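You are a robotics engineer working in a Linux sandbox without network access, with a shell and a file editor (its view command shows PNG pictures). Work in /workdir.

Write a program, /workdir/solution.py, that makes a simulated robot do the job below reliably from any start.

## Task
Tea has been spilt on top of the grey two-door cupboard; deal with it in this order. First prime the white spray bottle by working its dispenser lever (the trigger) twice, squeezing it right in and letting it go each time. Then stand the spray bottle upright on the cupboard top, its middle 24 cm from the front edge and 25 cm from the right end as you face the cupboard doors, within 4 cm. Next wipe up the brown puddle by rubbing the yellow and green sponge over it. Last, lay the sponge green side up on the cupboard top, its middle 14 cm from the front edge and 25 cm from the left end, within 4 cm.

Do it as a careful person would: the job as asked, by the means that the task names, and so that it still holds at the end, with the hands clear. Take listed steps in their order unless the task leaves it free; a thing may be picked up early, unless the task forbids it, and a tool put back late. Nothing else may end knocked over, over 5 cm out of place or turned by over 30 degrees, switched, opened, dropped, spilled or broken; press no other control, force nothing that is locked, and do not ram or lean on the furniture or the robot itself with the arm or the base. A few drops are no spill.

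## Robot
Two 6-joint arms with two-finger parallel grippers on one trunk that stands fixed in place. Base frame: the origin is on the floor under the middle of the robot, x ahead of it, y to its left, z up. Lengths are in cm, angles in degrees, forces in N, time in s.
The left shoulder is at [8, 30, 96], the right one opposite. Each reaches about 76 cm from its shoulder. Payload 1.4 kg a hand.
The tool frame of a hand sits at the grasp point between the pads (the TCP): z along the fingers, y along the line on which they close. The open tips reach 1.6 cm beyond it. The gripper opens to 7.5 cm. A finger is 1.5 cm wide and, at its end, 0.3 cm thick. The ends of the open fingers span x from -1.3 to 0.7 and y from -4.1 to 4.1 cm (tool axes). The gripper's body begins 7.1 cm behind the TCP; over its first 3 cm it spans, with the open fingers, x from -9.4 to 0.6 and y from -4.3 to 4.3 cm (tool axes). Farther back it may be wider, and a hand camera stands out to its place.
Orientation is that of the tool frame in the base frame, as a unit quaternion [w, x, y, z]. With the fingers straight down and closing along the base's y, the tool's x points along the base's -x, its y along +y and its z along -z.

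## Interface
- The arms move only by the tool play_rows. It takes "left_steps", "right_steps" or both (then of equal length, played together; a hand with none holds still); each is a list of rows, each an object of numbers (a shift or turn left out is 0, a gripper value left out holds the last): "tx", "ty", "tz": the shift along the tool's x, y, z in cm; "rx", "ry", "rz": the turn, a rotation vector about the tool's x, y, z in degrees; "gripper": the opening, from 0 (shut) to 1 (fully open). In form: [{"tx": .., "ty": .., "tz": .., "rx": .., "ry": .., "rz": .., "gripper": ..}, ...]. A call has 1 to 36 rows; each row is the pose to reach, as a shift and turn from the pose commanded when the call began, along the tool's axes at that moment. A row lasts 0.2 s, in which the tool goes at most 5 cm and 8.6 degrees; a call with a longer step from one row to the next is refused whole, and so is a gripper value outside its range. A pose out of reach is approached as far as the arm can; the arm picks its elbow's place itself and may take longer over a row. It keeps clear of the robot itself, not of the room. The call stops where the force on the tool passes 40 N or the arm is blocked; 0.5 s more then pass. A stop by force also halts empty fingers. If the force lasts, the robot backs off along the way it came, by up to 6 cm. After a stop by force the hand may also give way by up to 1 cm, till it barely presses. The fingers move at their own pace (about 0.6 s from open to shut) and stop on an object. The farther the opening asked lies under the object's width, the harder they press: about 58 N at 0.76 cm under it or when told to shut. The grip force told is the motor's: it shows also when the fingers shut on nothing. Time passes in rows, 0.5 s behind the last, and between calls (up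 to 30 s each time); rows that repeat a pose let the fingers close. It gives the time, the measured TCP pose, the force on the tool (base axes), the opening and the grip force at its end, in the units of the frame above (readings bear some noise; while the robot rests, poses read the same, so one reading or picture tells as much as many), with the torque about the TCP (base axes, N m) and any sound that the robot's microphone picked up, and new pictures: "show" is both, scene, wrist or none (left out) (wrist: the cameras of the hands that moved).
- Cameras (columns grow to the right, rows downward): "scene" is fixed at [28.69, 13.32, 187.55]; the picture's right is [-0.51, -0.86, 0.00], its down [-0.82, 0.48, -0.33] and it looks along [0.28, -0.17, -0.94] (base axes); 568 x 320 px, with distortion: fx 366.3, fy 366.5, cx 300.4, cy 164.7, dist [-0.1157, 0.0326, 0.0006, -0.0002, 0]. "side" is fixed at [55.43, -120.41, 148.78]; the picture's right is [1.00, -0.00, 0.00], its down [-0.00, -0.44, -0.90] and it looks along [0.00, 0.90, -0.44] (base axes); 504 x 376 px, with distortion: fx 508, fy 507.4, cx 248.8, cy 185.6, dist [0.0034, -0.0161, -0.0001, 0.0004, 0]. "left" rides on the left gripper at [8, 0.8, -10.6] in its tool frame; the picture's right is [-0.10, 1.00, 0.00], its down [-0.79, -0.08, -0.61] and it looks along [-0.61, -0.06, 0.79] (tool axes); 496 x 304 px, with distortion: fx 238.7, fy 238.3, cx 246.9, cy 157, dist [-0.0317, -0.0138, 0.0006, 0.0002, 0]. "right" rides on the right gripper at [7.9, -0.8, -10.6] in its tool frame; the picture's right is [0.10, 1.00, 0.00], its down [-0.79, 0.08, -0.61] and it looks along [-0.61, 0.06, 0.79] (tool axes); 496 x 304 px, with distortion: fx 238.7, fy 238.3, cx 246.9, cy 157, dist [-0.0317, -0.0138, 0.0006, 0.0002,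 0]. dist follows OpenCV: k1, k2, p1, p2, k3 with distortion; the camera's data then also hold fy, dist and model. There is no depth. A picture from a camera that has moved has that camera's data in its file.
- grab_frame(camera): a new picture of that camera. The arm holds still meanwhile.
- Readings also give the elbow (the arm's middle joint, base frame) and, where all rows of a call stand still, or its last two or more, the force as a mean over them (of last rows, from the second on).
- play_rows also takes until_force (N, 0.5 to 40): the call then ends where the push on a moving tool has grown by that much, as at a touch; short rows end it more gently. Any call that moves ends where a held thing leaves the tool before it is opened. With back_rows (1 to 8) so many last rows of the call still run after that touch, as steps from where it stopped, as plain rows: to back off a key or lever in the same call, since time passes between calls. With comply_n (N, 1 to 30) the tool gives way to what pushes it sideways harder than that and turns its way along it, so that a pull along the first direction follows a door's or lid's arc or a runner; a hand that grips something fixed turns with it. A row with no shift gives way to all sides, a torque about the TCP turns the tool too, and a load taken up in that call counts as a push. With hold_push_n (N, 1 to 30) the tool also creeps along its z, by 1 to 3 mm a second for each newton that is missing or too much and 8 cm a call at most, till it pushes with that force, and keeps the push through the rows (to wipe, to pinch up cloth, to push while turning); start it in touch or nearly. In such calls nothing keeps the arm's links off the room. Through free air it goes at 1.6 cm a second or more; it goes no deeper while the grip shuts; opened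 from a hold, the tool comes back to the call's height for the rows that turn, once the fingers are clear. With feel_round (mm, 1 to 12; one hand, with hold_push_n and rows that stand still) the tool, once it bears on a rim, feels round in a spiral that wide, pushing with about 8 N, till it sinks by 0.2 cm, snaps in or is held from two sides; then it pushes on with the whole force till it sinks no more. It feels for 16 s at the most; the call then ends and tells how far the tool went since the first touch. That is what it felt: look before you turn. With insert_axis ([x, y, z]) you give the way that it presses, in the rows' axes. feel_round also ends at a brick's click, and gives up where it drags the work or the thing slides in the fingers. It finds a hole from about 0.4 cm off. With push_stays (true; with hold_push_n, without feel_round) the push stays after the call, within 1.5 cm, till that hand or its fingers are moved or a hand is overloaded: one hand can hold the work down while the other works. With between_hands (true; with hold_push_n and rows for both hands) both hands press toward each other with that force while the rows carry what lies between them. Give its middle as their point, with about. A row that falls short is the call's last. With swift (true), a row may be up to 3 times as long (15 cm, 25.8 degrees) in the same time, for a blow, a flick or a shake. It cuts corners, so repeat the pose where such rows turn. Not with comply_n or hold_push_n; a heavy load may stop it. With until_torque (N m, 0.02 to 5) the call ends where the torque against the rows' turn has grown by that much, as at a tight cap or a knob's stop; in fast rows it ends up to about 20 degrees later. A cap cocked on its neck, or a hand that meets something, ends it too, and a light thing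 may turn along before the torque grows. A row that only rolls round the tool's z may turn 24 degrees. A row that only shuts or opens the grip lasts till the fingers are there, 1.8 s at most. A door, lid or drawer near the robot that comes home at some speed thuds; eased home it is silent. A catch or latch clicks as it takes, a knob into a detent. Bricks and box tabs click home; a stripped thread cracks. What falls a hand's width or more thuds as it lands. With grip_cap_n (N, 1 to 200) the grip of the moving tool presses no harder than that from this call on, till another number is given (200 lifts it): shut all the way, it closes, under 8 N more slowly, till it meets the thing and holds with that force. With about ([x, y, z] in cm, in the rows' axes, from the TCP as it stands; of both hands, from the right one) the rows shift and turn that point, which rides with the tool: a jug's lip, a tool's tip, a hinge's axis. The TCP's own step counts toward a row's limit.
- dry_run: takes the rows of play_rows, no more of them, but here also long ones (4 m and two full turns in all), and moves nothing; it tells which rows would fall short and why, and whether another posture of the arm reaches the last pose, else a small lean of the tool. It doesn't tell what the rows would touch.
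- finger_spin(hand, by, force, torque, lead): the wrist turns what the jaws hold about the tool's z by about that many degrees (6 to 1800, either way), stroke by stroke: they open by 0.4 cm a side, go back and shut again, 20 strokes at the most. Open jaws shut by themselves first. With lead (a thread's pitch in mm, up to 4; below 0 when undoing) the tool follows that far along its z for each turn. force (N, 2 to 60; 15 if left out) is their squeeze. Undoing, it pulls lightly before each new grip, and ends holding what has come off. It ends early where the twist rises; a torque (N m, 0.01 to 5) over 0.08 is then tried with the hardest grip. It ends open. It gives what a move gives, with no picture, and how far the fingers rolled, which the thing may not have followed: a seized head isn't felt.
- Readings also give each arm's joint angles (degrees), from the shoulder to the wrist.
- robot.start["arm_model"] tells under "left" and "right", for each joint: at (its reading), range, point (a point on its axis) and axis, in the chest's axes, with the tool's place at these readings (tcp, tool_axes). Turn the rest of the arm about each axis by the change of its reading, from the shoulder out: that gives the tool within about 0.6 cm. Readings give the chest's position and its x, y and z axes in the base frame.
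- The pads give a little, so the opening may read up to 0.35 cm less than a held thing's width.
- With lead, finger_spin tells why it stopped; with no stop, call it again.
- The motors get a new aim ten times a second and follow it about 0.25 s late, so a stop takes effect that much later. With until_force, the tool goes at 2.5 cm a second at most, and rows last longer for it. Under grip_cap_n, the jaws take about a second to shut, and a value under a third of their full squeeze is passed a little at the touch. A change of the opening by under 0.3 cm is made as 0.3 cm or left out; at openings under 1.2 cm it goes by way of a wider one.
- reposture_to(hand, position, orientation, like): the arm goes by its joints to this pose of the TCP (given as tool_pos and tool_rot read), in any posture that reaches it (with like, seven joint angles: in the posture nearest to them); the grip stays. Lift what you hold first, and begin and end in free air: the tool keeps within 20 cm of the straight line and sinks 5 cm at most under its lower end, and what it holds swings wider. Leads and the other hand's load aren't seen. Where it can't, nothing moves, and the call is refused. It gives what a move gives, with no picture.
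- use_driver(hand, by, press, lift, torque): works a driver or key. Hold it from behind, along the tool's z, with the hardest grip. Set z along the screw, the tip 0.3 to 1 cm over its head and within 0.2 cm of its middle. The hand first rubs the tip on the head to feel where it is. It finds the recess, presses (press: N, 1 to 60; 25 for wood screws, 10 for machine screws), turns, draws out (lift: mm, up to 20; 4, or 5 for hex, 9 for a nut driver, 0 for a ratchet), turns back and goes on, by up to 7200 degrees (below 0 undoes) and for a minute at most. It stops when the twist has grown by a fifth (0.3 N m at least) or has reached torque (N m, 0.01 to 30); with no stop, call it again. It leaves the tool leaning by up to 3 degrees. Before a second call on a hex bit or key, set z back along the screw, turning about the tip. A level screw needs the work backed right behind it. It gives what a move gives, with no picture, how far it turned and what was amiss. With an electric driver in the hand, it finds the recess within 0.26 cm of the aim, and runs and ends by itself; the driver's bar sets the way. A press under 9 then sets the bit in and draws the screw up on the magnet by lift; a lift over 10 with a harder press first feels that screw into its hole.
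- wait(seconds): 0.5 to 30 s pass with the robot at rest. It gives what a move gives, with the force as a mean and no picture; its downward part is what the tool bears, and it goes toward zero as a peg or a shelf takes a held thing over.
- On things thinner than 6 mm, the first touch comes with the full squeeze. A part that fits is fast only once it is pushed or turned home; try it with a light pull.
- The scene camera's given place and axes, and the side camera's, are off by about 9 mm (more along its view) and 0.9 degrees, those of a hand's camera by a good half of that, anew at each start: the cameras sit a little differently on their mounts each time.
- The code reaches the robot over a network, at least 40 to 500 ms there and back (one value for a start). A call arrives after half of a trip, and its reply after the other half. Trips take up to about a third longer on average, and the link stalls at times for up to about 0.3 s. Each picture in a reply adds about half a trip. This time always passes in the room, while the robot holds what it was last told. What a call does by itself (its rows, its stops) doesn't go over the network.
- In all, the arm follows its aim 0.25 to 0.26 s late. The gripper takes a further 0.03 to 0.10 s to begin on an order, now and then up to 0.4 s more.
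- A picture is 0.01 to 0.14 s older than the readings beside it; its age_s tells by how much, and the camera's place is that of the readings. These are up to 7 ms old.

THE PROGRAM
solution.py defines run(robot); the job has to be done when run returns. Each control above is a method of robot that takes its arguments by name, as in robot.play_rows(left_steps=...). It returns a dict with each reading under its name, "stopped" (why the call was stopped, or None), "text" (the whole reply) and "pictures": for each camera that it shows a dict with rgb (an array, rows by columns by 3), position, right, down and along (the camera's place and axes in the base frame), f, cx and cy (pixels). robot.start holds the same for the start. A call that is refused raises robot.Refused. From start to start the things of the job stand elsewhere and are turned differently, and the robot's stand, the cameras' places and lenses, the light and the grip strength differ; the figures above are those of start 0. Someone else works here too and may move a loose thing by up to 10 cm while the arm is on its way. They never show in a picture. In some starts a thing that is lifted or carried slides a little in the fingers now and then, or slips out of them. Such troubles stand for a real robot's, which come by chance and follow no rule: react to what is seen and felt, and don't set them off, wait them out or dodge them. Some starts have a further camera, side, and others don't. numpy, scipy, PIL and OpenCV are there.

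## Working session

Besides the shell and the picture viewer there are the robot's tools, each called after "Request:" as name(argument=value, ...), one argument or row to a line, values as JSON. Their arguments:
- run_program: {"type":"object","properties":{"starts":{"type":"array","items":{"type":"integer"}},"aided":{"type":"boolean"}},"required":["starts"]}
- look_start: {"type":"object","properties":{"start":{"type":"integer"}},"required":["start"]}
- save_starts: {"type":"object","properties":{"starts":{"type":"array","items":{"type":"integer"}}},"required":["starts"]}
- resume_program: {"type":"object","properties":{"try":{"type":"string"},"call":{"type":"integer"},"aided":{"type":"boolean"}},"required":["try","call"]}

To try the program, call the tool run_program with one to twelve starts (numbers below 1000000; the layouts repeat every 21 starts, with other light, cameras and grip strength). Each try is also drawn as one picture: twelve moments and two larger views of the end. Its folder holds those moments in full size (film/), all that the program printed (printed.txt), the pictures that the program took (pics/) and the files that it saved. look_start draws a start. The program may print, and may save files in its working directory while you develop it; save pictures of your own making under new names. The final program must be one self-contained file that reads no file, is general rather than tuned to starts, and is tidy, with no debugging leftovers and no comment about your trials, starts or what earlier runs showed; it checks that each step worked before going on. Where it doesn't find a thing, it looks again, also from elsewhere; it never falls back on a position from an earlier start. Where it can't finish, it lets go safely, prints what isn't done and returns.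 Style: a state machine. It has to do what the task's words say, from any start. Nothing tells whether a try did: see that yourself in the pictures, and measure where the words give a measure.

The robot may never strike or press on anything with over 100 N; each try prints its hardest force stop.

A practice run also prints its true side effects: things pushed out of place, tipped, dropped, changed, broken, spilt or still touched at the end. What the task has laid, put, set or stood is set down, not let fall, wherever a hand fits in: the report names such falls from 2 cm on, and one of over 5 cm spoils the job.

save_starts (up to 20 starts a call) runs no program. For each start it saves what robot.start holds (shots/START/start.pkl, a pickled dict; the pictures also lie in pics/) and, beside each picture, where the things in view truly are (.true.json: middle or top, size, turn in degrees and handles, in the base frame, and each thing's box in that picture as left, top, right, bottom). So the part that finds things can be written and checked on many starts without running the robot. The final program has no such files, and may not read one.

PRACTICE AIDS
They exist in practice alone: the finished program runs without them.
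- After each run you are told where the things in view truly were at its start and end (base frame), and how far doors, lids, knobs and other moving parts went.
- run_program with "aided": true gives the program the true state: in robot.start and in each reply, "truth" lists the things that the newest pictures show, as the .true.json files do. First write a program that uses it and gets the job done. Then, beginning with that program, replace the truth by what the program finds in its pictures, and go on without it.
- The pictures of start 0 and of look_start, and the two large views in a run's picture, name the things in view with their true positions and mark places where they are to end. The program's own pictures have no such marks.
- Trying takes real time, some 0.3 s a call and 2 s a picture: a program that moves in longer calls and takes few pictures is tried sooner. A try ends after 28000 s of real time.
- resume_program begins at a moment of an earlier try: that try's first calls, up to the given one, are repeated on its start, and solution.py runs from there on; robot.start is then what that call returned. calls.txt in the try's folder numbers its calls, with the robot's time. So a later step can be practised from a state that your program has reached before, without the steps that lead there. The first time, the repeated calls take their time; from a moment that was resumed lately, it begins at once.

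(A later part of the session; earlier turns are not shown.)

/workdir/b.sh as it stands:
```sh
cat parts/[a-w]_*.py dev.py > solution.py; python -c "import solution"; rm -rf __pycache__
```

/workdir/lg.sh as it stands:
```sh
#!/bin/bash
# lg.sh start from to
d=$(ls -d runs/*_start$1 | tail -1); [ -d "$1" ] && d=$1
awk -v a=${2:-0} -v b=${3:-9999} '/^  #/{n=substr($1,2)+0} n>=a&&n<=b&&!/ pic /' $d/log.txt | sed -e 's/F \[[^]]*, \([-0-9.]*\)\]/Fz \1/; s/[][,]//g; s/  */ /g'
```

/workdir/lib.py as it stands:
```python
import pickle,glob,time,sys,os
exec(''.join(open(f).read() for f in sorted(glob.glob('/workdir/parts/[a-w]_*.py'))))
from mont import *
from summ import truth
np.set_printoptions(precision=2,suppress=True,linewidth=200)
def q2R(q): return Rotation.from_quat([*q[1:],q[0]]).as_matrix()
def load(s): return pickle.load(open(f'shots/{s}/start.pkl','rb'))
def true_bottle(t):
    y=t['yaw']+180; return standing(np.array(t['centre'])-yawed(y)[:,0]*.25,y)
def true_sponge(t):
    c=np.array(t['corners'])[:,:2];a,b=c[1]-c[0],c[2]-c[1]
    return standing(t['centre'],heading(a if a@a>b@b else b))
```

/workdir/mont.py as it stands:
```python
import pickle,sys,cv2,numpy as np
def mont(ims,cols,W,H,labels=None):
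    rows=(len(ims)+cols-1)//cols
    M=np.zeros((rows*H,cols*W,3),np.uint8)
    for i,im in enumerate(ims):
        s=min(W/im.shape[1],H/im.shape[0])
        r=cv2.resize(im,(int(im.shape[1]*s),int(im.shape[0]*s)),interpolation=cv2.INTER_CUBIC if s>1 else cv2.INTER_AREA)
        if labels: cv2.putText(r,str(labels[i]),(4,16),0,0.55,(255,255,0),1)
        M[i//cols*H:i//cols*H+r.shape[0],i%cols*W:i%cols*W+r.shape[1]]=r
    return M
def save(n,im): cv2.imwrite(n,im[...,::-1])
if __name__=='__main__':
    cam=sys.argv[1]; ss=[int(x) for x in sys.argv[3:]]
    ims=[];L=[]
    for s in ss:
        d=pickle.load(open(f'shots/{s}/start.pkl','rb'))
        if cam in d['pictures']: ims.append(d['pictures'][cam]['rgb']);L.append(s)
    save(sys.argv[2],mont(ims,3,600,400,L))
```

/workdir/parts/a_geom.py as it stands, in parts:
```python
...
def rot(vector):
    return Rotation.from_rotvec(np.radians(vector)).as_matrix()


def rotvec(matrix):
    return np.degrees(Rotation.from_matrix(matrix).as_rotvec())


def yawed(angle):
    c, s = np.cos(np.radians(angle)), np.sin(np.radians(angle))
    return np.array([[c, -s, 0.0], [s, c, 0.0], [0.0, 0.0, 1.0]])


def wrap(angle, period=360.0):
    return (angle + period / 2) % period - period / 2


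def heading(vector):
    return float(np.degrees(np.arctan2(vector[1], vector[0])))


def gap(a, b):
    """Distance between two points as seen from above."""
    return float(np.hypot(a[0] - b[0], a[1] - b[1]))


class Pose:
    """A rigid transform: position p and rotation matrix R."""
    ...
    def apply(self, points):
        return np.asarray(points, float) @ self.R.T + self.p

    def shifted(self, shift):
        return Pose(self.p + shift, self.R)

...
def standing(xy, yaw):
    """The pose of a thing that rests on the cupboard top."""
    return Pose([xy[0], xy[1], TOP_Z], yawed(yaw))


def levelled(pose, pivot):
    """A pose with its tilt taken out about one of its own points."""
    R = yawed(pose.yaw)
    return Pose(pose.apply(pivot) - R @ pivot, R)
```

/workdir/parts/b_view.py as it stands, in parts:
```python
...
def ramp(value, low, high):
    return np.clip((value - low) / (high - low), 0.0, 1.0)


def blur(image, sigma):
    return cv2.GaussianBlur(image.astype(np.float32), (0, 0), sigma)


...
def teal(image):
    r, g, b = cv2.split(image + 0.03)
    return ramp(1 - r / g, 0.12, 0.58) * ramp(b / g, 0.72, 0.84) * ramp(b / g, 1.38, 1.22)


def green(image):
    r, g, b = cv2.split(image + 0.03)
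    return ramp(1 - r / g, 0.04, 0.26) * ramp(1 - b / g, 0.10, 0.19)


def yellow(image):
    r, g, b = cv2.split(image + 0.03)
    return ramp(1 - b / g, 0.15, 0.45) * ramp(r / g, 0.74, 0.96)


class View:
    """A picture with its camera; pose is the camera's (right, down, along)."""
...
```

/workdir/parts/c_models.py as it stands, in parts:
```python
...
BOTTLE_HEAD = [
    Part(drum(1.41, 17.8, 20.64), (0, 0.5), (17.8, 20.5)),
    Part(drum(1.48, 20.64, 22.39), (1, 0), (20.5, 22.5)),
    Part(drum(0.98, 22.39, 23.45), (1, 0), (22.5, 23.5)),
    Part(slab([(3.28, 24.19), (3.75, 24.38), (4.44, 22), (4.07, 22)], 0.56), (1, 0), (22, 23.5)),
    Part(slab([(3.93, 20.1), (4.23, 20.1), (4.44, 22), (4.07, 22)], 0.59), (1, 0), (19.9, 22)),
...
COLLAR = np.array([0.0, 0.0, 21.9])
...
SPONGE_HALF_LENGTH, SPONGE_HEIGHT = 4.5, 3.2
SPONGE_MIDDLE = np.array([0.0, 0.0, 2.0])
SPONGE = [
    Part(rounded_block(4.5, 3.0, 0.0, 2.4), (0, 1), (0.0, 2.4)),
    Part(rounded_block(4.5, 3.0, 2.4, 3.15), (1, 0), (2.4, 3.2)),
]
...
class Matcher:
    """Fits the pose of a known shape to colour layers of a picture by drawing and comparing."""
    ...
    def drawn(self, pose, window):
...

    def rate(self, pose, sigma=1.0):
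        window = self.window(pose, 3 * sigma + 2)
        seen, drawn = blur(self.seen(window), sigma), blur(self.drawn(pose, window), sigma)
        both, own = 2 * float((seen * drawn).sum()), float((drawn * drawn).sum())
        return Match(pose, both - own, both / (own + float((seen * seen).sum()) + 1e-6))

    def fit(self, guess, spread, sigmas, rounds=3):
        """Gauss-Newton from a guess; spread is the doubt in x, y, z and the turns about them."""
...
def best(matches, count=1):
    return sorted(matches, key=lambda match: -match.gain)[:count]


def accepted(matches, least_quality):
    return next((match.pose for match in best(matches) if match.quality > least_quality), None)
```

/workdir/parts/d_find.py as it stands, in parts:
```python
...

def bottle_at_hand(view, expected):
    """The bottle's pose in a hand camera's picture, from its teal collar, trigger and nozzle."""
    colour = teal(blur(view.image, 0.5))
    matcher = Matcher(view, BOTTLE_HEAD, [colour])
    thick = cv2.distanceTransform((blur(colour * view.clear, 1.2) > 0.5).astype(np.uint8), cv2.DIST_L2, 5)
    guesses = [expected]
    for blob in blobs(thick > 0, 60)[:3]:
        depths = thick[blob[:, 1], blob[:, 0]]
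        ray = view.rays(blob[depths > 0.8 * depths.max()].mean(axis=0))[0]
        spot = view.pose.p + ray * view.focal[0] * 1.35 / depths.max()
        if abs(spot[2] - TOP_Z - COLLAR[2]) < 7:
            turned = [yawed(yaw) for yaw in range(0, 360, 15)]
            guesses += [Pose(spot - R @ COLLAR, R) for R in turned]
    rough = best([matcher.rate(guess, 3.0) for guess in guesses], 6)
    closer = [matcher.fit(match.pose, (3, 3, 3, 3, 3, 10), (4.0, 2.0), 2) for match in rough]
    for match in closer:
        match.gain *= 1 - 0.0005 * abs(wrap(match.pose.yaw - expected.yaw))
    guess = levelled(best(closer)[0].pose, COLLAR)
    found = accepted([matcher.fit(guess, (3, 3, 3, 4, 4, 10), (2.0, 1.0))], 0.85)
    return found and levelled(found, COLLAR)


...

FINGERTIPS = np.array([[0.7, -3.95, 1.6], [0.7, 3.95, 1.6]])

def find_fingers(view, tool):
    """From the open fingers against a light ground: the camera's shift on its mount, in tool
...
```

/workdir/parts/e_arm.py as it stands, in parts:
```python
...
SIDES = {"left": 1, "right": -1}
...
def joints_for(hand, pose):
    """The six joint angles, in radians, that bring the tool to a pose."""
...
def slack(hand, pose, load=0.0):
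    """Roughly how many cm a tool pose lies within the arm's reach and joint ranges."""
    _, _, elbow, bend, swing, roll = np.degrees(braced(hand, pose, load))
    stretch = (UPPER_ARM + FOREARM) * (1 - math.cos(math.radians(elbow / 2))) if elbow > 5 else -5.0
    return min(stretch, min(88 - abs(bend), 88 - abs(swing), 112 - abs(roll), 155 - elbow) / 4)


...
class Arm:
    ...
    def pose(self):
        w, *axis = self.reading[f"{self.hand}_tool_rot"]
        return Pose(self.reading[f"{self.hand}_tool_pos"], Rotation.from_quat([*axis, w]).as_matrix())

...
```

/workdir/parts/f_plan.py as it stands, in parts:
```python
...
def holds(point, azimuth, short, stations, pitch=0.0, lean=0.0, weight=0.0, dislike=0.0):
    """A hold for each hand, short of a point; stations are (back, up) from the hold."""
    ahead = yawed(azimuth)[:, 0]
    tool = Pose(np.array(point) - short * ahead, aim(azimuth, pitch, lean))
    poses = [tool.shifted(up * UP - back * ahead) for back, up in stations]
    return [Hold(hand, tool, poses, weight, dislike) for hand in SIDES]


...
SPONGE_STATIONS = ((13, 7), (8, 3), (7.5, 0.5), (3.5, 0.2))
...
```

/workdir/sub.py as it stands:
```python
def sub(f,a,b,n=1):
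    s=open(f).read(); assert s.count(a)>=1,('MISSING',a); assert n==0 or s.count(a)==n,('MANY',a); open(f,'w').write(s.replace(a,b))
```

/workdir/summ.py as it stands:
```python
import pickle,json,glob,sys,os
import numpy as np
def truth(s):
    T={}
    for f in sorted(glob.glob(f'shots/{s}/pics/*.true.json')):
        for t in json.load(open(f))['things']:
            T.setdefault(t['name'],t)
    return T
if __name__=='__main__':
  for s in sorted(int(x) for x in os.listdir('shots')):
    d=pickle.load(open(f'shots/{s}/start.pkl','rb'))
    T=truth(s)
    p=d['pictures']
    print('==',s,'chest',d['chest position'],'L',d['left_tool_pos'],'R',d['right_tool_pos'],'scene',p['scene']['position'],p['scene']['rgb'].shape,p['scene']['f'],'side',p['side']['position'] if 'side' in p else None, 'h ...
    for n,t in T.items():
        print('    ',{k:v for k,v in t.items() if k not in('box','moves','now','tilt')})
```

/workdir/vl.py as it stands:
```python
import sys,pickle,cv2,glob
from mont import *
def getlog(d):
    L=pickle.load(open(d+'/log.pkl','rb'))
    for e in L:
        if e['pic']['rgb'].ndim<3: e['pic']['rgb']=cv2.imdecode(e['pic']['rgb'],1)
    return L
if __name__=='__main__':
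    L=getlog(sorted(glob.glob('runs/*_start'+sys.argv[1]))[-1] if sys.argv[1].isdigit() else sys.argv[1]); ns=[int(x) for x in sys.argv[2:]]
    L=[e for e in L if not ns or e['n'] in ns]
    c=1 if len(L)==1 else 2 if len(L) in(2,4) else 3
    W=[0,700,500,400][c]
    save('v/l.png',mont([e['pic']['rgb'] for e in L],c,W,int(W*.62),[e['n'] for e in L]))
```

```bash
cd /workdir && python - <<'E'
from lib import *
# max deviation phi from radial that is feasible (tool and 7.5 cm stand-off) per radius, pitch, lean
for pitch in (41,47,60,75):
  for lean in (0,-8,-15,-22):
    out=[]
    for r in (44,47,50,53,56,59,62,65,68):
        b=-1
        for phi in range(0,110,2):
            h=holds((0,0,2.4+abs(lean)/18),0,0,SPONGE_STATIONS,pitch,lean)[1];P=standing((6+r,-30),phi)
            if min(slack('right',P@h.tool),slack('right',P@h.stations[2]))>1: b=phi;q=np.degrees(joints_for('right',P@h.stations[2]))
        out.append(b)
    print(pitch,lean,out)
h=holds((0,0,2.4),0,0,SPONGE_STATIONS,41,0)[1];P=standing((53,-30),86)
for s in [h.tool]+h.stations: print(np.degrees(joints_for('right',P@s)))
E
```

```text
41 0 [78, 80, 80, 74, 68, 60, 48, 32, -1]
41 -8 [78, 80, 80, 80, 74, 68, 58, 44, -1]
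41 -15 [78, 78, 80, 82, 80, 74, 68, 54, 30]
41 -22 [76, 78, 80, 82, 82, 80, 74, 66, 48]
47 0 [82, 84, 82, 74, 66, 54, 40, 12, -1]
47 -8 [82, 82, 84, 82, 76, 68, 52, 28, -1]
47 -15 [80, 82, 84, 84, 82, 76, 66, 46, -1]
47 -22 [80, 82, 82, 84, 86, 82, 76, 62, -1]
60 0 [90, 90, 86, 76, 56, 26, -1, -1, -1]
60 -8 [88, 90, 90, 86, 76, 54, -1, -1, -1]
60 -15 [88, 88, 90, 90, 86, 76, -1, -1, -1]
60 -22 [88, 88, 90, 90, 92, 86, 76, -1, -1]
75 0 [96, 98, 92, 38, -1, -1, -1, -1, -1]
75 -8 [96, 96, 98, 94, -1, -1, -1, -1, -1]
75 -15 [96, 96, 96, 98, 94, -1, -1, -1, -1]
75 -22 [96, 96, 96, 98, 98, 94, -1, -1, -1]
[ -11.76   56.8    48.17   70.1    48.4  -101.73]
[ -26.46   74.43    0.    115.53   44.22 -122.22]
[ -21.06   66.38   23.47   95.04   46.18 -115.06]
[ -20.5    65.96   29.94   88.44   46.36 -114.3 ]
[ -15.91   60.25   41.35   77.99   47.6  -107.82]
```

Request:
run_program(
  starts=[0,12,13,1],
  aided=true,
)

```text
start 0: the program ran to its end; ended at 262 s after 174 calls; force stops 0; side effects: sponge was laid on the spill, not wiped over it; picture: runs/010_start0/film.png
truly, at the start (base frame, cm): spray bottle trigger middle [62.1, 21.5, 102.5], turned to -0.0 degrees (shut 0.0, open 20.0); spray bottle middle [60.2, 18.3, 93.5], turned -121.0 degrees; supply cupboard top top [69.8, 0.0, 80.0], turned -90.0 degrees; sponge middle [60.3, -21.6, 81.6]; mug middle [78.0, -33.0, 84.7], turned 180.0 degrees; filled water bottle middle [82.8, 35.0, 91.0], turned -180.0 degrees
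truly, at the end (base frame, cm): spray bottle trigger middle [78.8, -15.4, 102.5], turned to -0.0 degrees (shut 0.0, open 20.0); spray bottle middle [75.3, -14.6, 93.5], turned 167.0 degrees; supply cupboard top top [69.8, 0.0, 80.0], turned -90.0 degrees; sponge middle [66.4, -18.8, 81.6]; bottle cap middle [82.8, 35.0, 101.6], turned 180.0 degrees; filled water bottle middle [82.8, 35.0, 91.0], turned -180.0 degrees; mug middle [78.0, -33.0, 84.7], turned 180.0 degrees
truly, parts that move: spray bottle trigger turns from 0 (shut) to 20 (open) degrees: -0 at the start, -0 to 20 on the way, -0 at the end; right supply cupboard door turns from 0 (shut) to 108 (open) degrees: 0 at the start, 0 to 0 on the way, 0 at the end
Stopped because the sponge is not where it was. Not done: wiping up the tea, laying the sponge in its place.

start 12: the program ran to its end; ended at 313 s after 177 calls; force stops 0; side effects: none; picture: runs/010_start12/film.png
truly, at the start (base frame, cm): spray bottle trigger middle [63.5, 11.1, 102.5], turned to -0.0 degrees (shut 0.0, open 20.0); spray bottle middle [60.5, 8.9, 93.5], turned -145.0 degrees; supply cupboard top top [69.8, -5.0, 80.0], turned -90.0 degrees; sponge middle [59.3, -24.0, 81.6]; mug middle [78.0, -38.0, 84.7], turned 180.0 degrees; filled water bottle middle [82.8, 30.0, 91.0], turned -180.0 degrees
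truly, at the end (base frame, cm): spray bottle trigger middle [77.9, -19.6, 102.5], turned to -0.0 degrees (shut 0.0, open 20.0); spray bottle middle [74.5, -20.9, 93.5], turned -159.0 degrees; supply cupboard top top [69.8, -5.0, 80.0], turned -90.0 degrees; sponge middle [64.2, 9.1, 81.6]; bottle cap middle [82.8, 30.0, 101.6], turned 180.0 degrees
truly, parts that move: spray bottle trigger turns from 0 (shut) to 20 (open) degrees: -0 at the start, -0 to 20 on the way, -0 at the end; right supply cupboard door turns from 0 (shut) to 108 (open) degrees: 0 at the start, 0 to 0 on the way, 0 at the end; left supply cupboard door turns from 0 (shut) to 108 (open) degrees: 0 at the start, 0 to 0 on the way, 0 at the end

start 13: the program ran to its end; ended at 319 s after 172 calls; force stops 0; side effects: none; picture: runs/010_start13/film.png
truly, at the start (base frame, cm): spray bottle trigger middle [58.0, 3.6, 102.5], turned to -0.0 degrees (shut 0.0, open 20.0); spray bottle middle [54.4, 2.9, 93.5], turned -169.0 degrees; supply cupboard top top [69.8, -10.0, 80.0], turned -90.0 degrees; sponge middle [58.1, -37.9, 81.6]; mug middle [78.0, -43.0, 84.7], turned 180.0 degrees; filled water bottle middle [82.8, 25.0, 91.0], turned -180.0 degrees
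truly, at the end (base frame, cm): spray bottle trigger middle [79.7, -26.1, 102.5], turned to -0.0 degrees (shut 0.0, open 20.0); spray bottle middle [76.3, -24.7, 93.5], turned 157.0 degrees; supply cupboard top top [69.8, -10.0, 80.0], turned -90.0 degrees; sponge middle [64.3, 5.1, 81.6]; bottle cap middle [82.8, 25.0, 101.6], turned 180.0 degrees; mug middle [78.0, -43.0, 84.7], turned 180.0 degrees
truly, parts that move: spray bottle trigger turns from 0 (shut) to 20 (open) degrees: -0 at the start, -0 to 20 on the way, -0 at the end; right supply cupboard door turns from 0 (shut) to 108 (open) degrees: 0 at the start, 0 to 0 on the way, 0 at the end; left supply cupboard door turns from 0 (shut) to 108 (open) degrees: 0 at the start, 0 to 0 on the way, 0 at the end

start 1: the program ran to its end; ended at 140 s after 100 calls; force stops 0; side effects: sponge was laid on the spill, not wiped over it; picture: runs/010_start1/film.png
truly, at the start (base frame, cm): spray bottle trigger middle [61.7, 13.6, 102.5], turned to -0.0 degrees (shut 0.0, open 20.0); spray bottle middle [64.9, 15.4, 93.5], turned 28.0 degrees; supply cupboard top top [74.8, 0.0, 80.0], turned -90.0 degrees; sponge middle [63.3, -24.2, 81.6]; mug middle [83.0, -33.0, 84.7], turned 180.0 degrees
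truly, at the end (base frame, cm): spray bottle trigger middle [59.8, 13.5, 102.5], turned to -0.0 degrees (shut 0.0, open 20.0); spray bottle middle [63.1, 15.0, 93.5], turned 25.0 degrees; supply cupboard top top [74.8, 0.0, 80.0], turned -90.0 degrees; sponge middle [63.3, -24.2, 81.6]
truly, parts that move: spray bottle trigger turns from 0 (shut) to 20 (open) degrees: -0 at the start, -0 to 20 on the way, -0 at the end
Stopped because the spray bottle is not where it was. Not done: standing the spray bottle in its place, wiping up the tea, laying the sponge in its place.
```

```bash
cd /workdir && cat > sm.sh <<'E'
#!/bin/bash
for s in "$@"; do d=$(ls -d runs/*_start$s | tail -1); echo "--- $d"; awk '/^  #/{n=$1} /^==/{printf "%s ", substr($2,1,5)} /^!!|REFUSED|^Trace|Error/{print n,$0} /^approach/{printf "[%s %s %s %s] ", substr($(NF-5),1,1),$(NF-4),$(NF-2),$NF}' $d/log.txt | cut -c1-400; echo; done
E
chmod +x sm.sh; ./sm.sh 0 12 13 1
```

```text
--- runs/010_start0
PREPA PRIME [l psi-90 pitch-0 slack9.2] STAND [r psi0 pitch2 slack4.3] STAND FIND_ WIPE [r psi180 pitch47 slack11.9] #137 !! stopped in row 4 (right hand): the held thing left the tool; the commanded pose is now the measured one
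WIPE [r psi180 pitch47 slack7.0] #147 !! the sponge is not where it was
WIPE [r psi0 pitch47 slack5.6] #152 !! the sponge is not where it was
WIPE [r psi0 pitch47 slack5.6] #157 !! the sponge is not where it was
WIPE [r psi0 pitch47 slack5.6] #162 !! the sponge is not where it was
WIPE [r psi0 pitch47 slack5.6] #167 !! the sponge is not where it was
WIPE [r psi0 pitch47 slack5.6] #172 !! the sponge is not where it was

--- runs/010_start12
PREPA PRIME [l psi-90 pitch-0 slack9.2] STAND [r psi0 pitch2 slack8.7] STAND FIND_ WIPE [r psi0 pitch47 slack12.1] LAY_S [l psi0 pitch47 slack4.7] LAY_S REVIE 

--- runs/010_start13
PREPA PRIME [l psi-90 pitch-0 slack3.5] STAND [r psi0 pitch2 slack8.3] STAND FIND_ WIPE [r psi0 pitch47 slack11.4] LAY_S [l psi0 pitch47 slack6.1] LAY_S REVIE 

--- runs/010_start1
PREPA PRIME [l psi90 pitch-0 slack7.5] #36 !! the spray bottle is not where it was
PRIME [l psi90 pitch-0 slack5.7] STAND [r psi180 pitch-12 slack3.3] #56 !! the spray bottle is not where it was
STAND [r psi180 pitch-12 slack3.5] #63 !! the spray bottle is not where it was
STAND [r psi180 pitch-12 slack3.5] #70 !! the spray bottle is not where it was
STAND [r psi180 pitch-12 slack3.5] #77 !! the spray bottle is not where it was
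STAND [r psi180 pitch-12 slack3.6] #84 !! the spray bottle is not where it was
STAND [r psi180 pitch-12 slack3.5] #91 !! the spray bottle is not where it was
STAND [r psi180 pitch-12 slack3.5] #98 !! the spray bottle is not where it was
```

```bash
cd /workdir
./lg.sh 1 8 63; ./lg.sh 0 112 152
```

```text
tea 48.6@67.3-0.5
== PRIME
survey spray bottle (64.3 17.3 80.0 y-147) shift 0. 0. top 74.38 1.75 trueB(64.9 15.4 foot80.0 y-152 t0) trueS(63.3 -24.2 81.6 top83.2 y-29)
approach spray bottle left psi90 az-57 pitch-0 lean0 slack7.5
 #10 t13.4 L n11 51.88 33.79 99.99 az-56 p0 Fz 0.8 w 7.49 0.0 
near spray bottle (66.4 15.5 78.7 y-145) trueB(64.9 15.4 foot80.0 y-152 t0) trueS(63.3 -24.2 81.6 top83.2 y-29)
 #12 t15.4 L n5 53.61 31.12 98.84 az-56 p-0 Fz 2.2 w 7.49 0.0 
near spray bottle (66.5 15.6 78.6 y-144) trueB(64.9 15.4 foot80.0 y-152 t0) trueS(63.3 -24.2 81.6 top83.2 y-29)
 #14 t17.9 L n7 57.38 25.61 97.86 az-54 p0 Fz -1.8 w 7.49 0.0 
 #15 t19.4 L n4 57.66 25.57 98.34 az-54 p0 Fz -0.3 w 7.49 0.1 
near spray bottle (66.4 15.5 78.5 y-147) trueB(64.9 15.4 foot80.0 y-152 t0) trueS(63.3 -24.2 81.6 top83.2 y-29)
 #17 t21.6 L n6 60.7 21.69 98.49 az-57 p-0 Fz 0.5 w 7.49 0.0 
near spray bottle (66.4 15.5 78.6 y-150) trueB(64.9 15.4 foot80.0 y-152 t0) trueS(63.3 -24.2 81.6 top83.2 y-29)
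 #19 t23.5 L n4 61.1 21.71 98.42 az-61 p-0 Fz 1.1 w 7.49 0.1 
near spray bottle (66.4 15.9 78.6 y-150) trueB(64.9 15.4 foot80.0 y-152 t0) trueS(63.3 -24.2 81.6 top83.2 y-29)
 #21 t25.5 L n5 62.95 19.23 98.55 az-61 p-0 Fz 0.0 w 7.49 0.1 
near spray bottle (66.4 15.6 78.6 y-150) trueB(64.9 15.4 foot80.0 y-152 t0) trueS(63.3 -24.2 81.6 top83.2 y-29)
 #23 t27.4 L n4 63.1 18.65 98.39 az-60 p0 Fz 1.3 w 7.49 0.1 
near spray bottle (66.4 15.6 78.6 y-151) trueB(64.9 15.4 foot80.0 y-152 t0) trueS(63.3 -24.2 81.6 top83.2 y-29)
 #25 t29.4 L n5 65.16 15.16 98.44 az-60 p-0 Fz 0.7 w 7.49 0.0 
 quality 0.94 (66.3 15.4 78.9 y-152)
near spray bottle (66.5 15.3 78.9 y-152) trueB(64.9 15.4 foot80.0 y-152 t0) trueS(63.3 -24.2 81.6 top83.2 y-29)
 #27 t31.6 L n2 65.43 15.23 98.25 az-60 p-0 Fz -0.5 w 4.45 53.2 {'heard': 'click'}
 #28 t32.9 L n2 65.21 15.1 98.19 az-61 p-0 Fz 0.3 w 7.49 0.1 
 quality 0.94 (66.0 15.2 78.9 y-151)
near spray bottle (66.3 15.1 78.9 y-151) trueB(64.7 15.1 foot80.0 y-151 t0) trueS(63.3 -24.2 81.6 top83.2 y-29)
 #30 t34.7 L n4 65.11 14.92 98.17 az-61 p-0 Fz -1.0 w 7.49 0.1 
 #31 t36.2 L n4 64.94 14.57 98.07 az-61 p0 Fz -1.5 w 7.49 0.1 
 #32 t37.7 L n4 64.87 14.65 98.59 az-61 p0 Fz -1.5 w 7.49 0.1 
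 quality 0.94 (65.9 15.4 78.9 y-151)
near spray bottle (66.3 15.2 78.9 y-151) trueB(64.7 15.1 foot80.0 y-151 t0) trueS(63.3 -24.2 81.6 top83.2 y-29)
 #34 t39.8 L n2 65.04 14.75 98.66 az-61 p0 Fz 0.3 w 4.6 53.2 {'heard': 'click'}
 #35 t41.1 L n2 64.64 14.57 98.56 az-62 p1 Fz -2.5 w 7.49 0.9 
 quality 0.84 (66.5 13.7 80.3 y-155)
near spray bottle None trueB(63.7 14.6 foot79.9 y-153 t2) trueS(63.3 -24.2 81.6 top83.2 y-29)
!! the spray bottle is not where it was
 #37 t43.9 L n9 59.58 23.95 97.99 az-61 p1 Fz -2.2 w 7.49 0.1 
 #38 t47.0 L n12 41.11 35.76 108.35 az-1 p-0 Fz -0.9 w 7.49 0.0 
== PRIME
survey spray bottle (62.5 16.9 80.0 y-154) shift 0. 0. top 74.38 1.75 trueB(63.1 15.0 foot80.0 y-155 t0) trueS(63.3 -24.2 81.6 top83.2 y-29)
approach spray bottle left psi90 az-64 pitch-0 lean0 slack5.7
 #40 t50.5 L n12 55.17 28.42 100.16 az-63 p0 Fz 1.0 w 7.49 0.1 
near spray bottle (64.6 15.2 78.8 y-150) trueB(63.1 15.0 foot80.0 y-155 t0) trueS(63.3 -24.2 81.6 top83.2 y-29)
 #42 t52.6 L n5 56.84 26.01 98.85 az-61 p-0 Fz 1.9 w 7.49 0.1 
near spray bottle (64.7 15.2 78.7 y-153) trueB(63.1 15.0 foot80.0 y-155 t0) trueS(63.3 -24.2 81.6 top83.2 y-29)
 #44 t54.8 L n6 59.49 21.96 98.17 az-62 p-0 Fz 0.7 w 7.49 0.1 
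near spray bottle (64.7 15.2 78.6 y-154) trueB(63.1 15.0 foot80.0 y-155 t0) trueS(63.3 -24.2 81.6 top83.2 y-29)
 #46 t56.9 L n5 61.48 18.29 98.35 az-64 p0 Fz 0.1 w 7.49 0.0 
near spray bottle (64.7 15.2 78.6 y-154) trueB(63.1 15.0 foot80.0 y-155 t0) trueS(63.3 -24.2 81.6 top83.2 y-29)
 #48 t58.9 L n5 63.4 15.02 98.48 az-65 p-0 Fz 0.5 w 7.49 0.0 
 quality 0.94 (64.4 15.0 78.9 y-156)
near spray bottle (64.7 14.9 78.9 y-156) trueB(63.1 15.0 foot80.0 y-155 t0) trueS(63.3 -24.2 81.6 top83.2 y-29)
 #50 t61.8 L n9 58.95 24.81 98.01 az-65 p-0 Fz -1.1 w 7.49 0.0 
 #51 t64.9 L n12 41.14 35.86 108.41 az-1 p-1 Fz 1.8 w 7.49 0.0 
== STAND_BOTTLE
survey spray bottle (64.7 14.9 80.0 y-156) shift 2.23 -2.03 top 76.6 -0.28 trueB(63.1 15.0 foot80.0 y-155 t0) trueS(63.3 -24.2 81.6 top83.2 y-29)
survey sponge (65.1 -24.8 80.0 y-30) shift 2.23 -2.03 top 76.6 -0.28 trueB(63.1 15.0 foot80.0 y-155 t0) trueS(63.3 -24.2 81.6 top83.2 y-29)
survey spray bottle (64.7 14.9 80.0 y-156) shift 2.23 -2.04 top 76.6 -0.29 trueB(63.1 15.0 foot80.0 y-155 t0) trueS(63.3 -24.2 81.6 top83.2 y-29)
approach spray bottle right psi180 az24 pitch-12 lean0 slack3.3
 #55 t70.0 R n15 46.09 6.35 98.85 az24 p-12 Fz 1.4 w 7.49 0.1 
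 quality 0.62 (70.2 16.8 84.9 y-164)
near spray bottle None trueB(63.1 15.0 foot80.0 y-155 t0) trueS(63.3 -24.2 81.6 top83.2 y-29)
!! the spray bottle is not where it was
 #57 t72.2 R n6 41.76 4.57 98.12 az24 p-11 Fz -2.1 w 7.49 0.1 
 #58 t75.7 R n14 40.87 -35.94 107.92 az0 p-0 Fz -3.0 w 7.49 0.0 
== STAND_BOTTLE
survey spray bottle (64.7 14.9 80.0 y-154) shift 2.23 -2.04 top 76.6 -0.29 trueB(63.1 15.0 foot80.0 y-155 t0) trueS(63.3 -24.2 81.6 top83.2 y-29)
survey sponge (65.1 -24.8 80.0 y-30) shift 2.23 -2.04 top 76.6 -0.29 trueB(63.1 15.0 foot80.0 y-155 t0) trueS(63.3 -24.2 81.6 top83.2 y-29)
survey spray bottle (64.7 14.9 80.0 y-154) shift 2.23 -2.04 top 76.6 -0.29 trueB(63.1 15.0 foot80.0 y-155 t0) trueS(63.3 -24.2 81.6 top83.2 y-29)
approach spray bottle right psi180 az26 pitch-12 lean0 slack3.5
 #62 t80.7 R n14 46.36 5.59 98.67 az26 p-12 Fz 3.7 w 7.49 0.1 
 quality 0.62 (71.9 17.5 86.0 y-163)
near spray bottle None trueB(63.1 15.0 foot80.0 y-155 t0) trueS(63.3 -24.2 81.6 top83.2 y-29)
!! the spray bottle is not where it was
near sponge (60.4 -21.8 79.5 y167) trueB(75.3 -14.6 foot80.0 y-13 t0) trueS(60.3 -21.6 81.6 top83.2 y-10)
 #113 t155.3 R n4 52.18 -20.76 82.3 az-14 p49 Fz 0.6 w 7.49 0.2 
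 #114 t156.8 R n4 52.78 -20.15 82.12 az-14 p48 Fz 1.4 w 7.49 0.0 
 #115 t158.4 R n4 53.32 -20.06 82.46 az-14 p47 Fz 0.2 w 7.49 0.0 
near sponge (60.0 -21.3 79.4 y171) trueB(75.3 -14.6 foot80.0 y-13 t0) trueS(60.3 -21.6 81.6 top83.2 y-10)
 #117 t160.6 R n4 52.99 -20.03 82.11 az-9 p46 Fz -1.0 w 7.49 0.1 
 #118 t162.1 R n4 52.61 -20.0 82.12 az-8 p47 Fz -1.6 w 7.49 0.1 
near sponge (60.5 -22.0 79.2 y159) trueB(75.3 -14.6 foot80.0 y-13 t0) trueS(60.3 -21.6 81.6 top83.2 y-10)
 #120 t164.1 R n4 53.05 -19.48 82.54 az-21 p48 Fz 0.2 w 7.49 0.0 
 #121 t165.6 R n4 53.34 -19.38 82.03 az-21 p48 Fz 1.1 w 7.49 0.0 
 #122 t167.4 R n5 57.39 -20.47 82.13 az-22 p46 Fz 1.5 w 7.49 0.1 
 #123 t168.9 R n4 57.41 -20.66 82.07 az-22 p47 Fz 1.0 w 7.49 0.0 
 quality 0.93 (61.2 -21.8 79.6 y166)
near sponge (61.3 -22.0 79.6 y166) trueB(75.3 -14.6 foot80.0 y-13 t0) trueS(61.8 -21.3 81.6 top83.2 y4)
 #125 t170.9 R n4 57.94 -20.96 82.01 az-14 p47 Fz 0.8 w 7.49 0.1 
 quality 0.95 (61.8 -21.5 79.6 y175)
near sponge (62.0 -21.7 79.6 y175) trueB(75.3 -14.6 foot80.0 y-13 t0) trueS(62.4 -21.0 81.6 top83.2 y10)
 #127 t172.9 R n4 58.57 -21.18 82.11 az-5 p47 Fz 1.6 w 7.49 0.0 
near sponge (63.2 -20.9 79.6 y-163) trueB(75.3 -14.6 foot80.0 y-13 t0) trueS(63.1 -20.5 81.6 top83.2 y18)
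 #129 t175.4 R n6 59.66 -22.17 82.31 az16 p47 Fz 1.1 w 7.49 0.1 
near sponge (63.9 -20.7 79.8 y-153) trueB(75.3 -14.6 foot80.0 y-13 t0) trueS(63.9 -19.7 81.6 top83.2 y40)
 #131 t177.4 R n4 60.61 -22.36 82.37 az27 p47 Fz 1.1 w 7.49 0.1 
 #132 t179.1 R n5 63.93 -21.16 82.36 az27 p47 Fz 2.4 w 7.49 0.0 
 #133 t180.7 R n4 63.99 -21.06 82.37 az26 p47 Fz 4.2 w 7.49 0.0 
 #134 t182.2 R n4 63.96 -20.97 82.34 az26 p47 Fz 4.9 w 7.49 0.1 
 #135 t184.3 R n2 64.06 -20.53 82.28 az26 p47 Fz 2.6 w 3.43 9.3 
 #136 t186.1 R n5 63.81 -20.78 83.16 az26 p48 Fz -3.8 w 3.4 8.7 
 #137 t187.8 R n4 63.71 -20.89 83.54 az26 p49 Fz 0.0 w 3.4 8.1 stopped in row 4 (right hand): the held thing left the tool; the commanded pose is now the measured one 
!! stopped in row 4 (right hand): the held thing left the tool; the commanded pose is now the measured one
 #138 t190.0 R n7 64.09 -20.97 82.4 az25 p46 Fz 2.3 w 3.43 9.1 
 #139 t191.7 R n5 63.98 -20.98 82.26 az24 p46 Fz 0.4 w 3.43 9.9 
 #140 t193.4 R n5 64.1 -21.1 82.43 az24 p46 Fz -1.3 w 3.43 8.3 
near sponge (63.9 -21.2 80.1 y-154) trueB(75.3 -14.6 foot80.0 y-13 t0) trueS(66.7 -18.7 81.7 top83.5 y44)
 #141 t194.6 R n2 64.07 -20.95 82.41 az24 p46 Fz 0.6 w 4.12 6.5 
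 #142 t196.0 R n2 64.23 -21.16 82.51 az24 p46 Fz -0.4 w 7.49 0.1 
 #143 t198.9 R n11 54.54 -25.58 88.82 az24 p46 Fz -1.0 w 7.49 0.0 
 #144 t201.7 R n10 41.29 -35.85 107.98 az0 p-0 Fz -0.3 w 7.49 0.1 
== WIPE
survey sponge (63.9 -21.2 80.0 y-154) shift -4.1 -1.26 top 67.15 -2.18 trueB(75.3 -14.6 foot80.0 y-13 t0) trueS(66.4 -18.8 81.6 top83.2 y40)
approach sponge right psi180 az26 pitch47 lean0 slack7.0
 #146 t205.1 R n11 52.54 -27.04 89.44 az26 p46 Fz 0.3 w 7.49 0.0 
 quality 0.93 (73.2 -15.6 76.9 y111)
near sponge (73.6 -15.4 76.9 y111) trueB(75.3 -14.6 foot80.0 y-13 t0) trueS(66.4 -18.8 81.6 top83.2 y40)
!! the sponge is not where it was
 #148 t208.5 R n11 43.01 -31.85 95.8 az25 p46 Fz 0.7 w 7.49 0.1 
 #149 t211.3 R n10 41.17 -36.09 108.01 az1 p-0 Fz 2.0 w 7.49 0.1 
== WIPE
survey sponge (63.9 -21.2 80.0 y40) shift -4.1 -1.26 top 67.15 -2.18 trueB(75.3 -14.6 foot80.0 y-13 t0) trueS(66.4 -18.8 81.6 top83.2 y40)
approach sponge right psi0 az40 pitch47 lean0 slack5.6
 #151 t214.8 R n12 53.91 -29.63 89.66 az39 p46 Fz -0.8 w 7.49 0.0 
 quality 0.94 (72.4 -13.1 77.0 y-54)
near sponge (72.7 -13.0 77.0 y-54) trueB(75.3 -14.6 foot80.0 y-13 t0) trueS(66.4 -18.8 81.6 top83.2 y40)
!! the sponge is not where it was
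```

```bash
cd /workdir && cat > vm.py <<'E'
# vm.py run:n,n run:n ...   (hand pictures are turned upright)
from vl import *
ims=[];lab=[]
for a in sys.argv[1:]:
    d,ns=a.split(':');d=sorted(glob.glob('runs/*_start'+d))[-1] if d.isdigit() else 'runs/'+d
    for e in getlog(d):
        if str(e['n']) in ns.split(','): ims.append(e['pic']['rgb'][::-1,::-1].copy() if e['cam'] in('left','right') else e['pic']['rgb']);lab.append(d.split('start')[1]+':%d'%e['n'])
c=1 if len(ims)==1 else 2 if len(ims) in(2,4) else 3;W=[0,600,420,340][c]
save('v/l.png',mont(ims,c,W,int(W*.62),lab))
E
python vm.py 1:33,36,56 0:116,119,124,130,147,152
```

```text
(no output)
```

View /workdir/v/l.png

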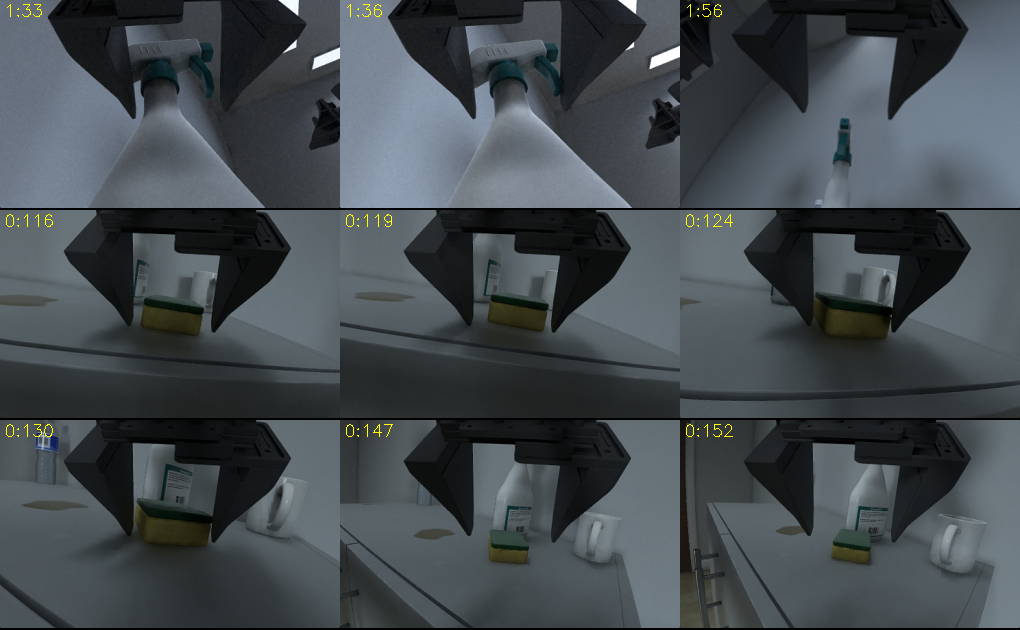

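```bash
cd /workdir && python - <<'E'
from sub import sub
f='/workdir/parts/d_find.py'
s=open(f).read()
a=s.index('def bottle_at_hand');b=s.index('FINGERTIPS =')
s=s[:a]+'''def near_fit(matcher, expected, pivot, turns, sigma, least_quality):
    """A thing's pose in a hand camera's picture, sought about the expected pose. Of its tilt
    only the part about the line of sight is kept, which tells how the hand is rolled."""
    ahead = yawed(heading(expected.p - matcher.view.pose.p))[:, 0]
    doubt = 12 if len(turns) > 1 else 0
    guesses = [matcher.centred(Pose(expected.p + farther * ahead, yawed(expected.yaw + turn)))
               for farther in (-3, 0, 3) for turn in turns]
    rough = best([matcher.rate(guess, 3 * sigma) for guess in [expected, *guesses]], 4)
    closer = [matcher.fit(match.pose, (3, 3, 2, 3, 3, doubt), (4 * sigma, 2 * sigma), 2)
              for match in rough]
    for match in closer:
        match.gain *= 1 - 0.0005 * abs(wrap(match.pose.yaw - expected.yaw))
    guess = levelled(best(closer)[0].pose, pivot, ahead)
    found = accepted([matcher.fit(guess, (3, 3, 3, 3, 3, doubt), (2 * sigma, sigma))], least_quality)
    return found and levelled(found, pivot, ahead)


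def bottle_at_hand(view, expected):
    """The bottle's pose from its teal collar, trigger and nozzle."""
    matcher = Matcher(view, BOTTLE_HEAD, [teal(blur(view.image, 0.5))])
    return near_fit(matcher, expected, COLLAR, range(-180, 180, 15), 1.0, 0.8)


def sponge_at_hand(view, expected):
    """The sponge's pose; seen edge on, it keeps the yaw that is expected."""
    image = blur(view.image, 0.8)
    matcher = Matcher(view, SPONGE, [green(image), ramp(yellow(image), 0.3, 0.9)], 2)
    edge_on = view.pose.p[2] - expected.p[2] < SPONGE_HEIGHT + 5
    return near_fit(matcher, expected, SPONGE_MIDDLE, (0,) if edge_on else range(-90, 90, 15), 1.5, 0.85)


'''+s[b:]
open(f,'w').write(s)
sub('/workdir/parts/a_geom.py','''def levelled(pose, pivot):
    """A pose with its tilt taken out about one of its own points."""
    R = yawed(pose.yaw)
''','''def levelled(pose, pivot, axis):
    """A pose set upright about one of its own points, but for a small tilt about an axis."""
    R = rot(axis * np.clip(rotvec(pose.R @ yawed(-pose.yaw)) @ axis, -6, 6)) @ yawed(pose.yaw)
''')
sub('/workdir/parts/c_models.py','''    def rate(self''','''    def centred(self, pose, reach=5.0):
        """The pose shifted across the view onto the colours that lie within reach of it."""
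        scale = np.linalg.norm(pose.apply(self.pivot) - self.view.pose.p) / self.view.focal[0]
        middles = []
        for window, layers in ((self.window(pose, reach / scale), self.seen),
                               (self.window(pose, 2), lambda own: self.drawn(pose, own))):
            moments = cv2.moments((layers(window).sum(axis=2) > 0.6).astype(np.uint8))
            if moments["m00"] < 20:
                return pose
            middles.append([moments["m10"] / moments["m00"] + window[1].start,
                            moments["m01"] / moments["m00"] + window[0].start])
        return pose.shifted(self.view.pose.R[:, :2] @ np.subtract(*middles) * scale)

    def rate(self''')
E
cat > tn.py <<'E'
# replay near fits on logged pictures with perturbed truth as expectation
from lib import *
from vl import getlog
from multiprocessing import Pool
cv2.setNumThreads(1)
def job(d):
    rng=np.random.default_rng(0);cal={};out=[]
    for e in getlog(d):
        h=e['cam']
        if h not in SIDES:continue
        v=View(e['pic']);tool=Pose(e['read'][h+'_tool_pos'],q2R(e['read'][h+'_tool_rot']))
        if h not in cal: cal[h]=find_fingers(v,tool);continue
        if e['read'][h+'_width']<7.2: continue
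        v.pose=v.pose.shifted(tool.R@cal[h][0]);v.clear=cal[h][1];A=yawed(heading(tool.R[:,2]));T={t['name']:t for t in e['truth']}
        if tool.R[2,2]>-.3 and 'spray bottle' in T: X=true_bottle(T['spray bottle']);f=bottle_at_hand;k=0
        elif tool.p[2]<92 and 'sponge' in T: X=true_sponge(T['sponge']);f=sponge_at_hand;k=1
        else: continue
        g=gap(X.p,tool.p);sc=2 if g>11 else .7;t0=time.time()
        m=f(v,Pose(X.p+rng.normal(size=3)*[sc,sc,0],X.R@yawed(rng.normal()*(8 if g>11 else 2))))
        out.append((d,e['n'],k,g,tool.p[2],wrap(X.yaw-heading(tool.R[:,2])),time.time()-t0,m and np.r_[(m.p-X.p)@A,(rotvec(m.R@X.R.T)@A)[[0,2]]]))
    return out
R=sum(Pool(8).map(job,sys.argv[1:]),[])
for k in (0,1):
    E=np.array([r[-1] for r in R if r[2]==k and r[-1] is not None]);print(k,len(E),E.mean(0),E.std(0),np.mean([r[-2] for r in R if r[2]==k]))
for r in R:
    if r[-1] is None or abs(r[-1][:3]).max()>2.6 or abs(r[-1][4])>10: print(r[0][5:],*r[1:3],np.array(r[3:6]).round(),r[-1])
E
nproc; OMP_NUM_THREADS=1 python tn.py runs/010*
```

```text
2
0 77 [-0.44  0.13  0.18 -0.53 -0.19] [1.07 0.84 1.02 1.84 4.88] 0.31894962604229266
1 50 [ 1.05  0.14 -1.16  0.88  1.3 ] [ 2.15  0.51  1.17  3.21 29.71] 0.15648892879486084
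010_start0 54 0 [ 10. 100.  -2.] [-1.99  1.45  0.81  2.79 12.67]
010_start0 98 1 [  14.   90. -180.] [ 1.4   1.82 -1.98  6.01 15.61]
010_start0 100 1 [  13.   88. -174.] [ 2.39  0.93 -2.84  5.02 11.29]
010_start0 147 1 [16. 89. 14.] [ 7.73  0.02 -2.97  1.15 73.9 ]
010_start0 152 1 [17. 90.  1.] [ 1.88  0.8  -0.71  4.05 13.76]
010_start0 162 1 [16. 90.  1.] [ 2.13  0.82 -0.88  3.31 14.71]
010_start0 167 1 [16. 90.  1.] [ 2.65  0.89 -1.01  5.06 15.51]
010_start0 172 1 [16. 90.  1.] [ 1.73  0.82 -0.74  3.86 13.43]
010_start1 36 0 [  1.  99. -91.] None
010_start12 36 0 [19. 99. 16.] [ 3.4  -0.9   0.92 -2.4  -2.48]
010_start12 79 1 [13. 89.  1.] [ 7.37  0.81 -4.91 -1.42 88.53]
010_start12 81 1 [12. 88.  5.] [  1.65  -0.61  -2.09  -5.05 -14.65]
010_start12 128 1 [13. 86.  1.] [  5.52   0.33  -3.82   1.69 -86.32]
010_start13 42 0 [14. 99. -3.] [-0.88 -0.15  0.78 -1.77 16.47]
010_start13 55 0 [  5. 100. -12.] [-1.02 -0.59  0.83 -2.57 11.49]
010_start13 88 1 [14. 90.  0.] [  1.95  -0.92  -0.84  -4.95 -11.49]
010_start13 90 1 [12. 89. -1.] [ 6.85  0.06 -2.87 -2.42 88.95]
010_start13 136 1 [ 14.  89. 176.] [  6.19  -1.17  -4.79  -1.08 -94.89]
010_start13 138 1 [ 12.  87. 166.] [  4.7    0.77  -3.52   0.65 -69.22]
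```

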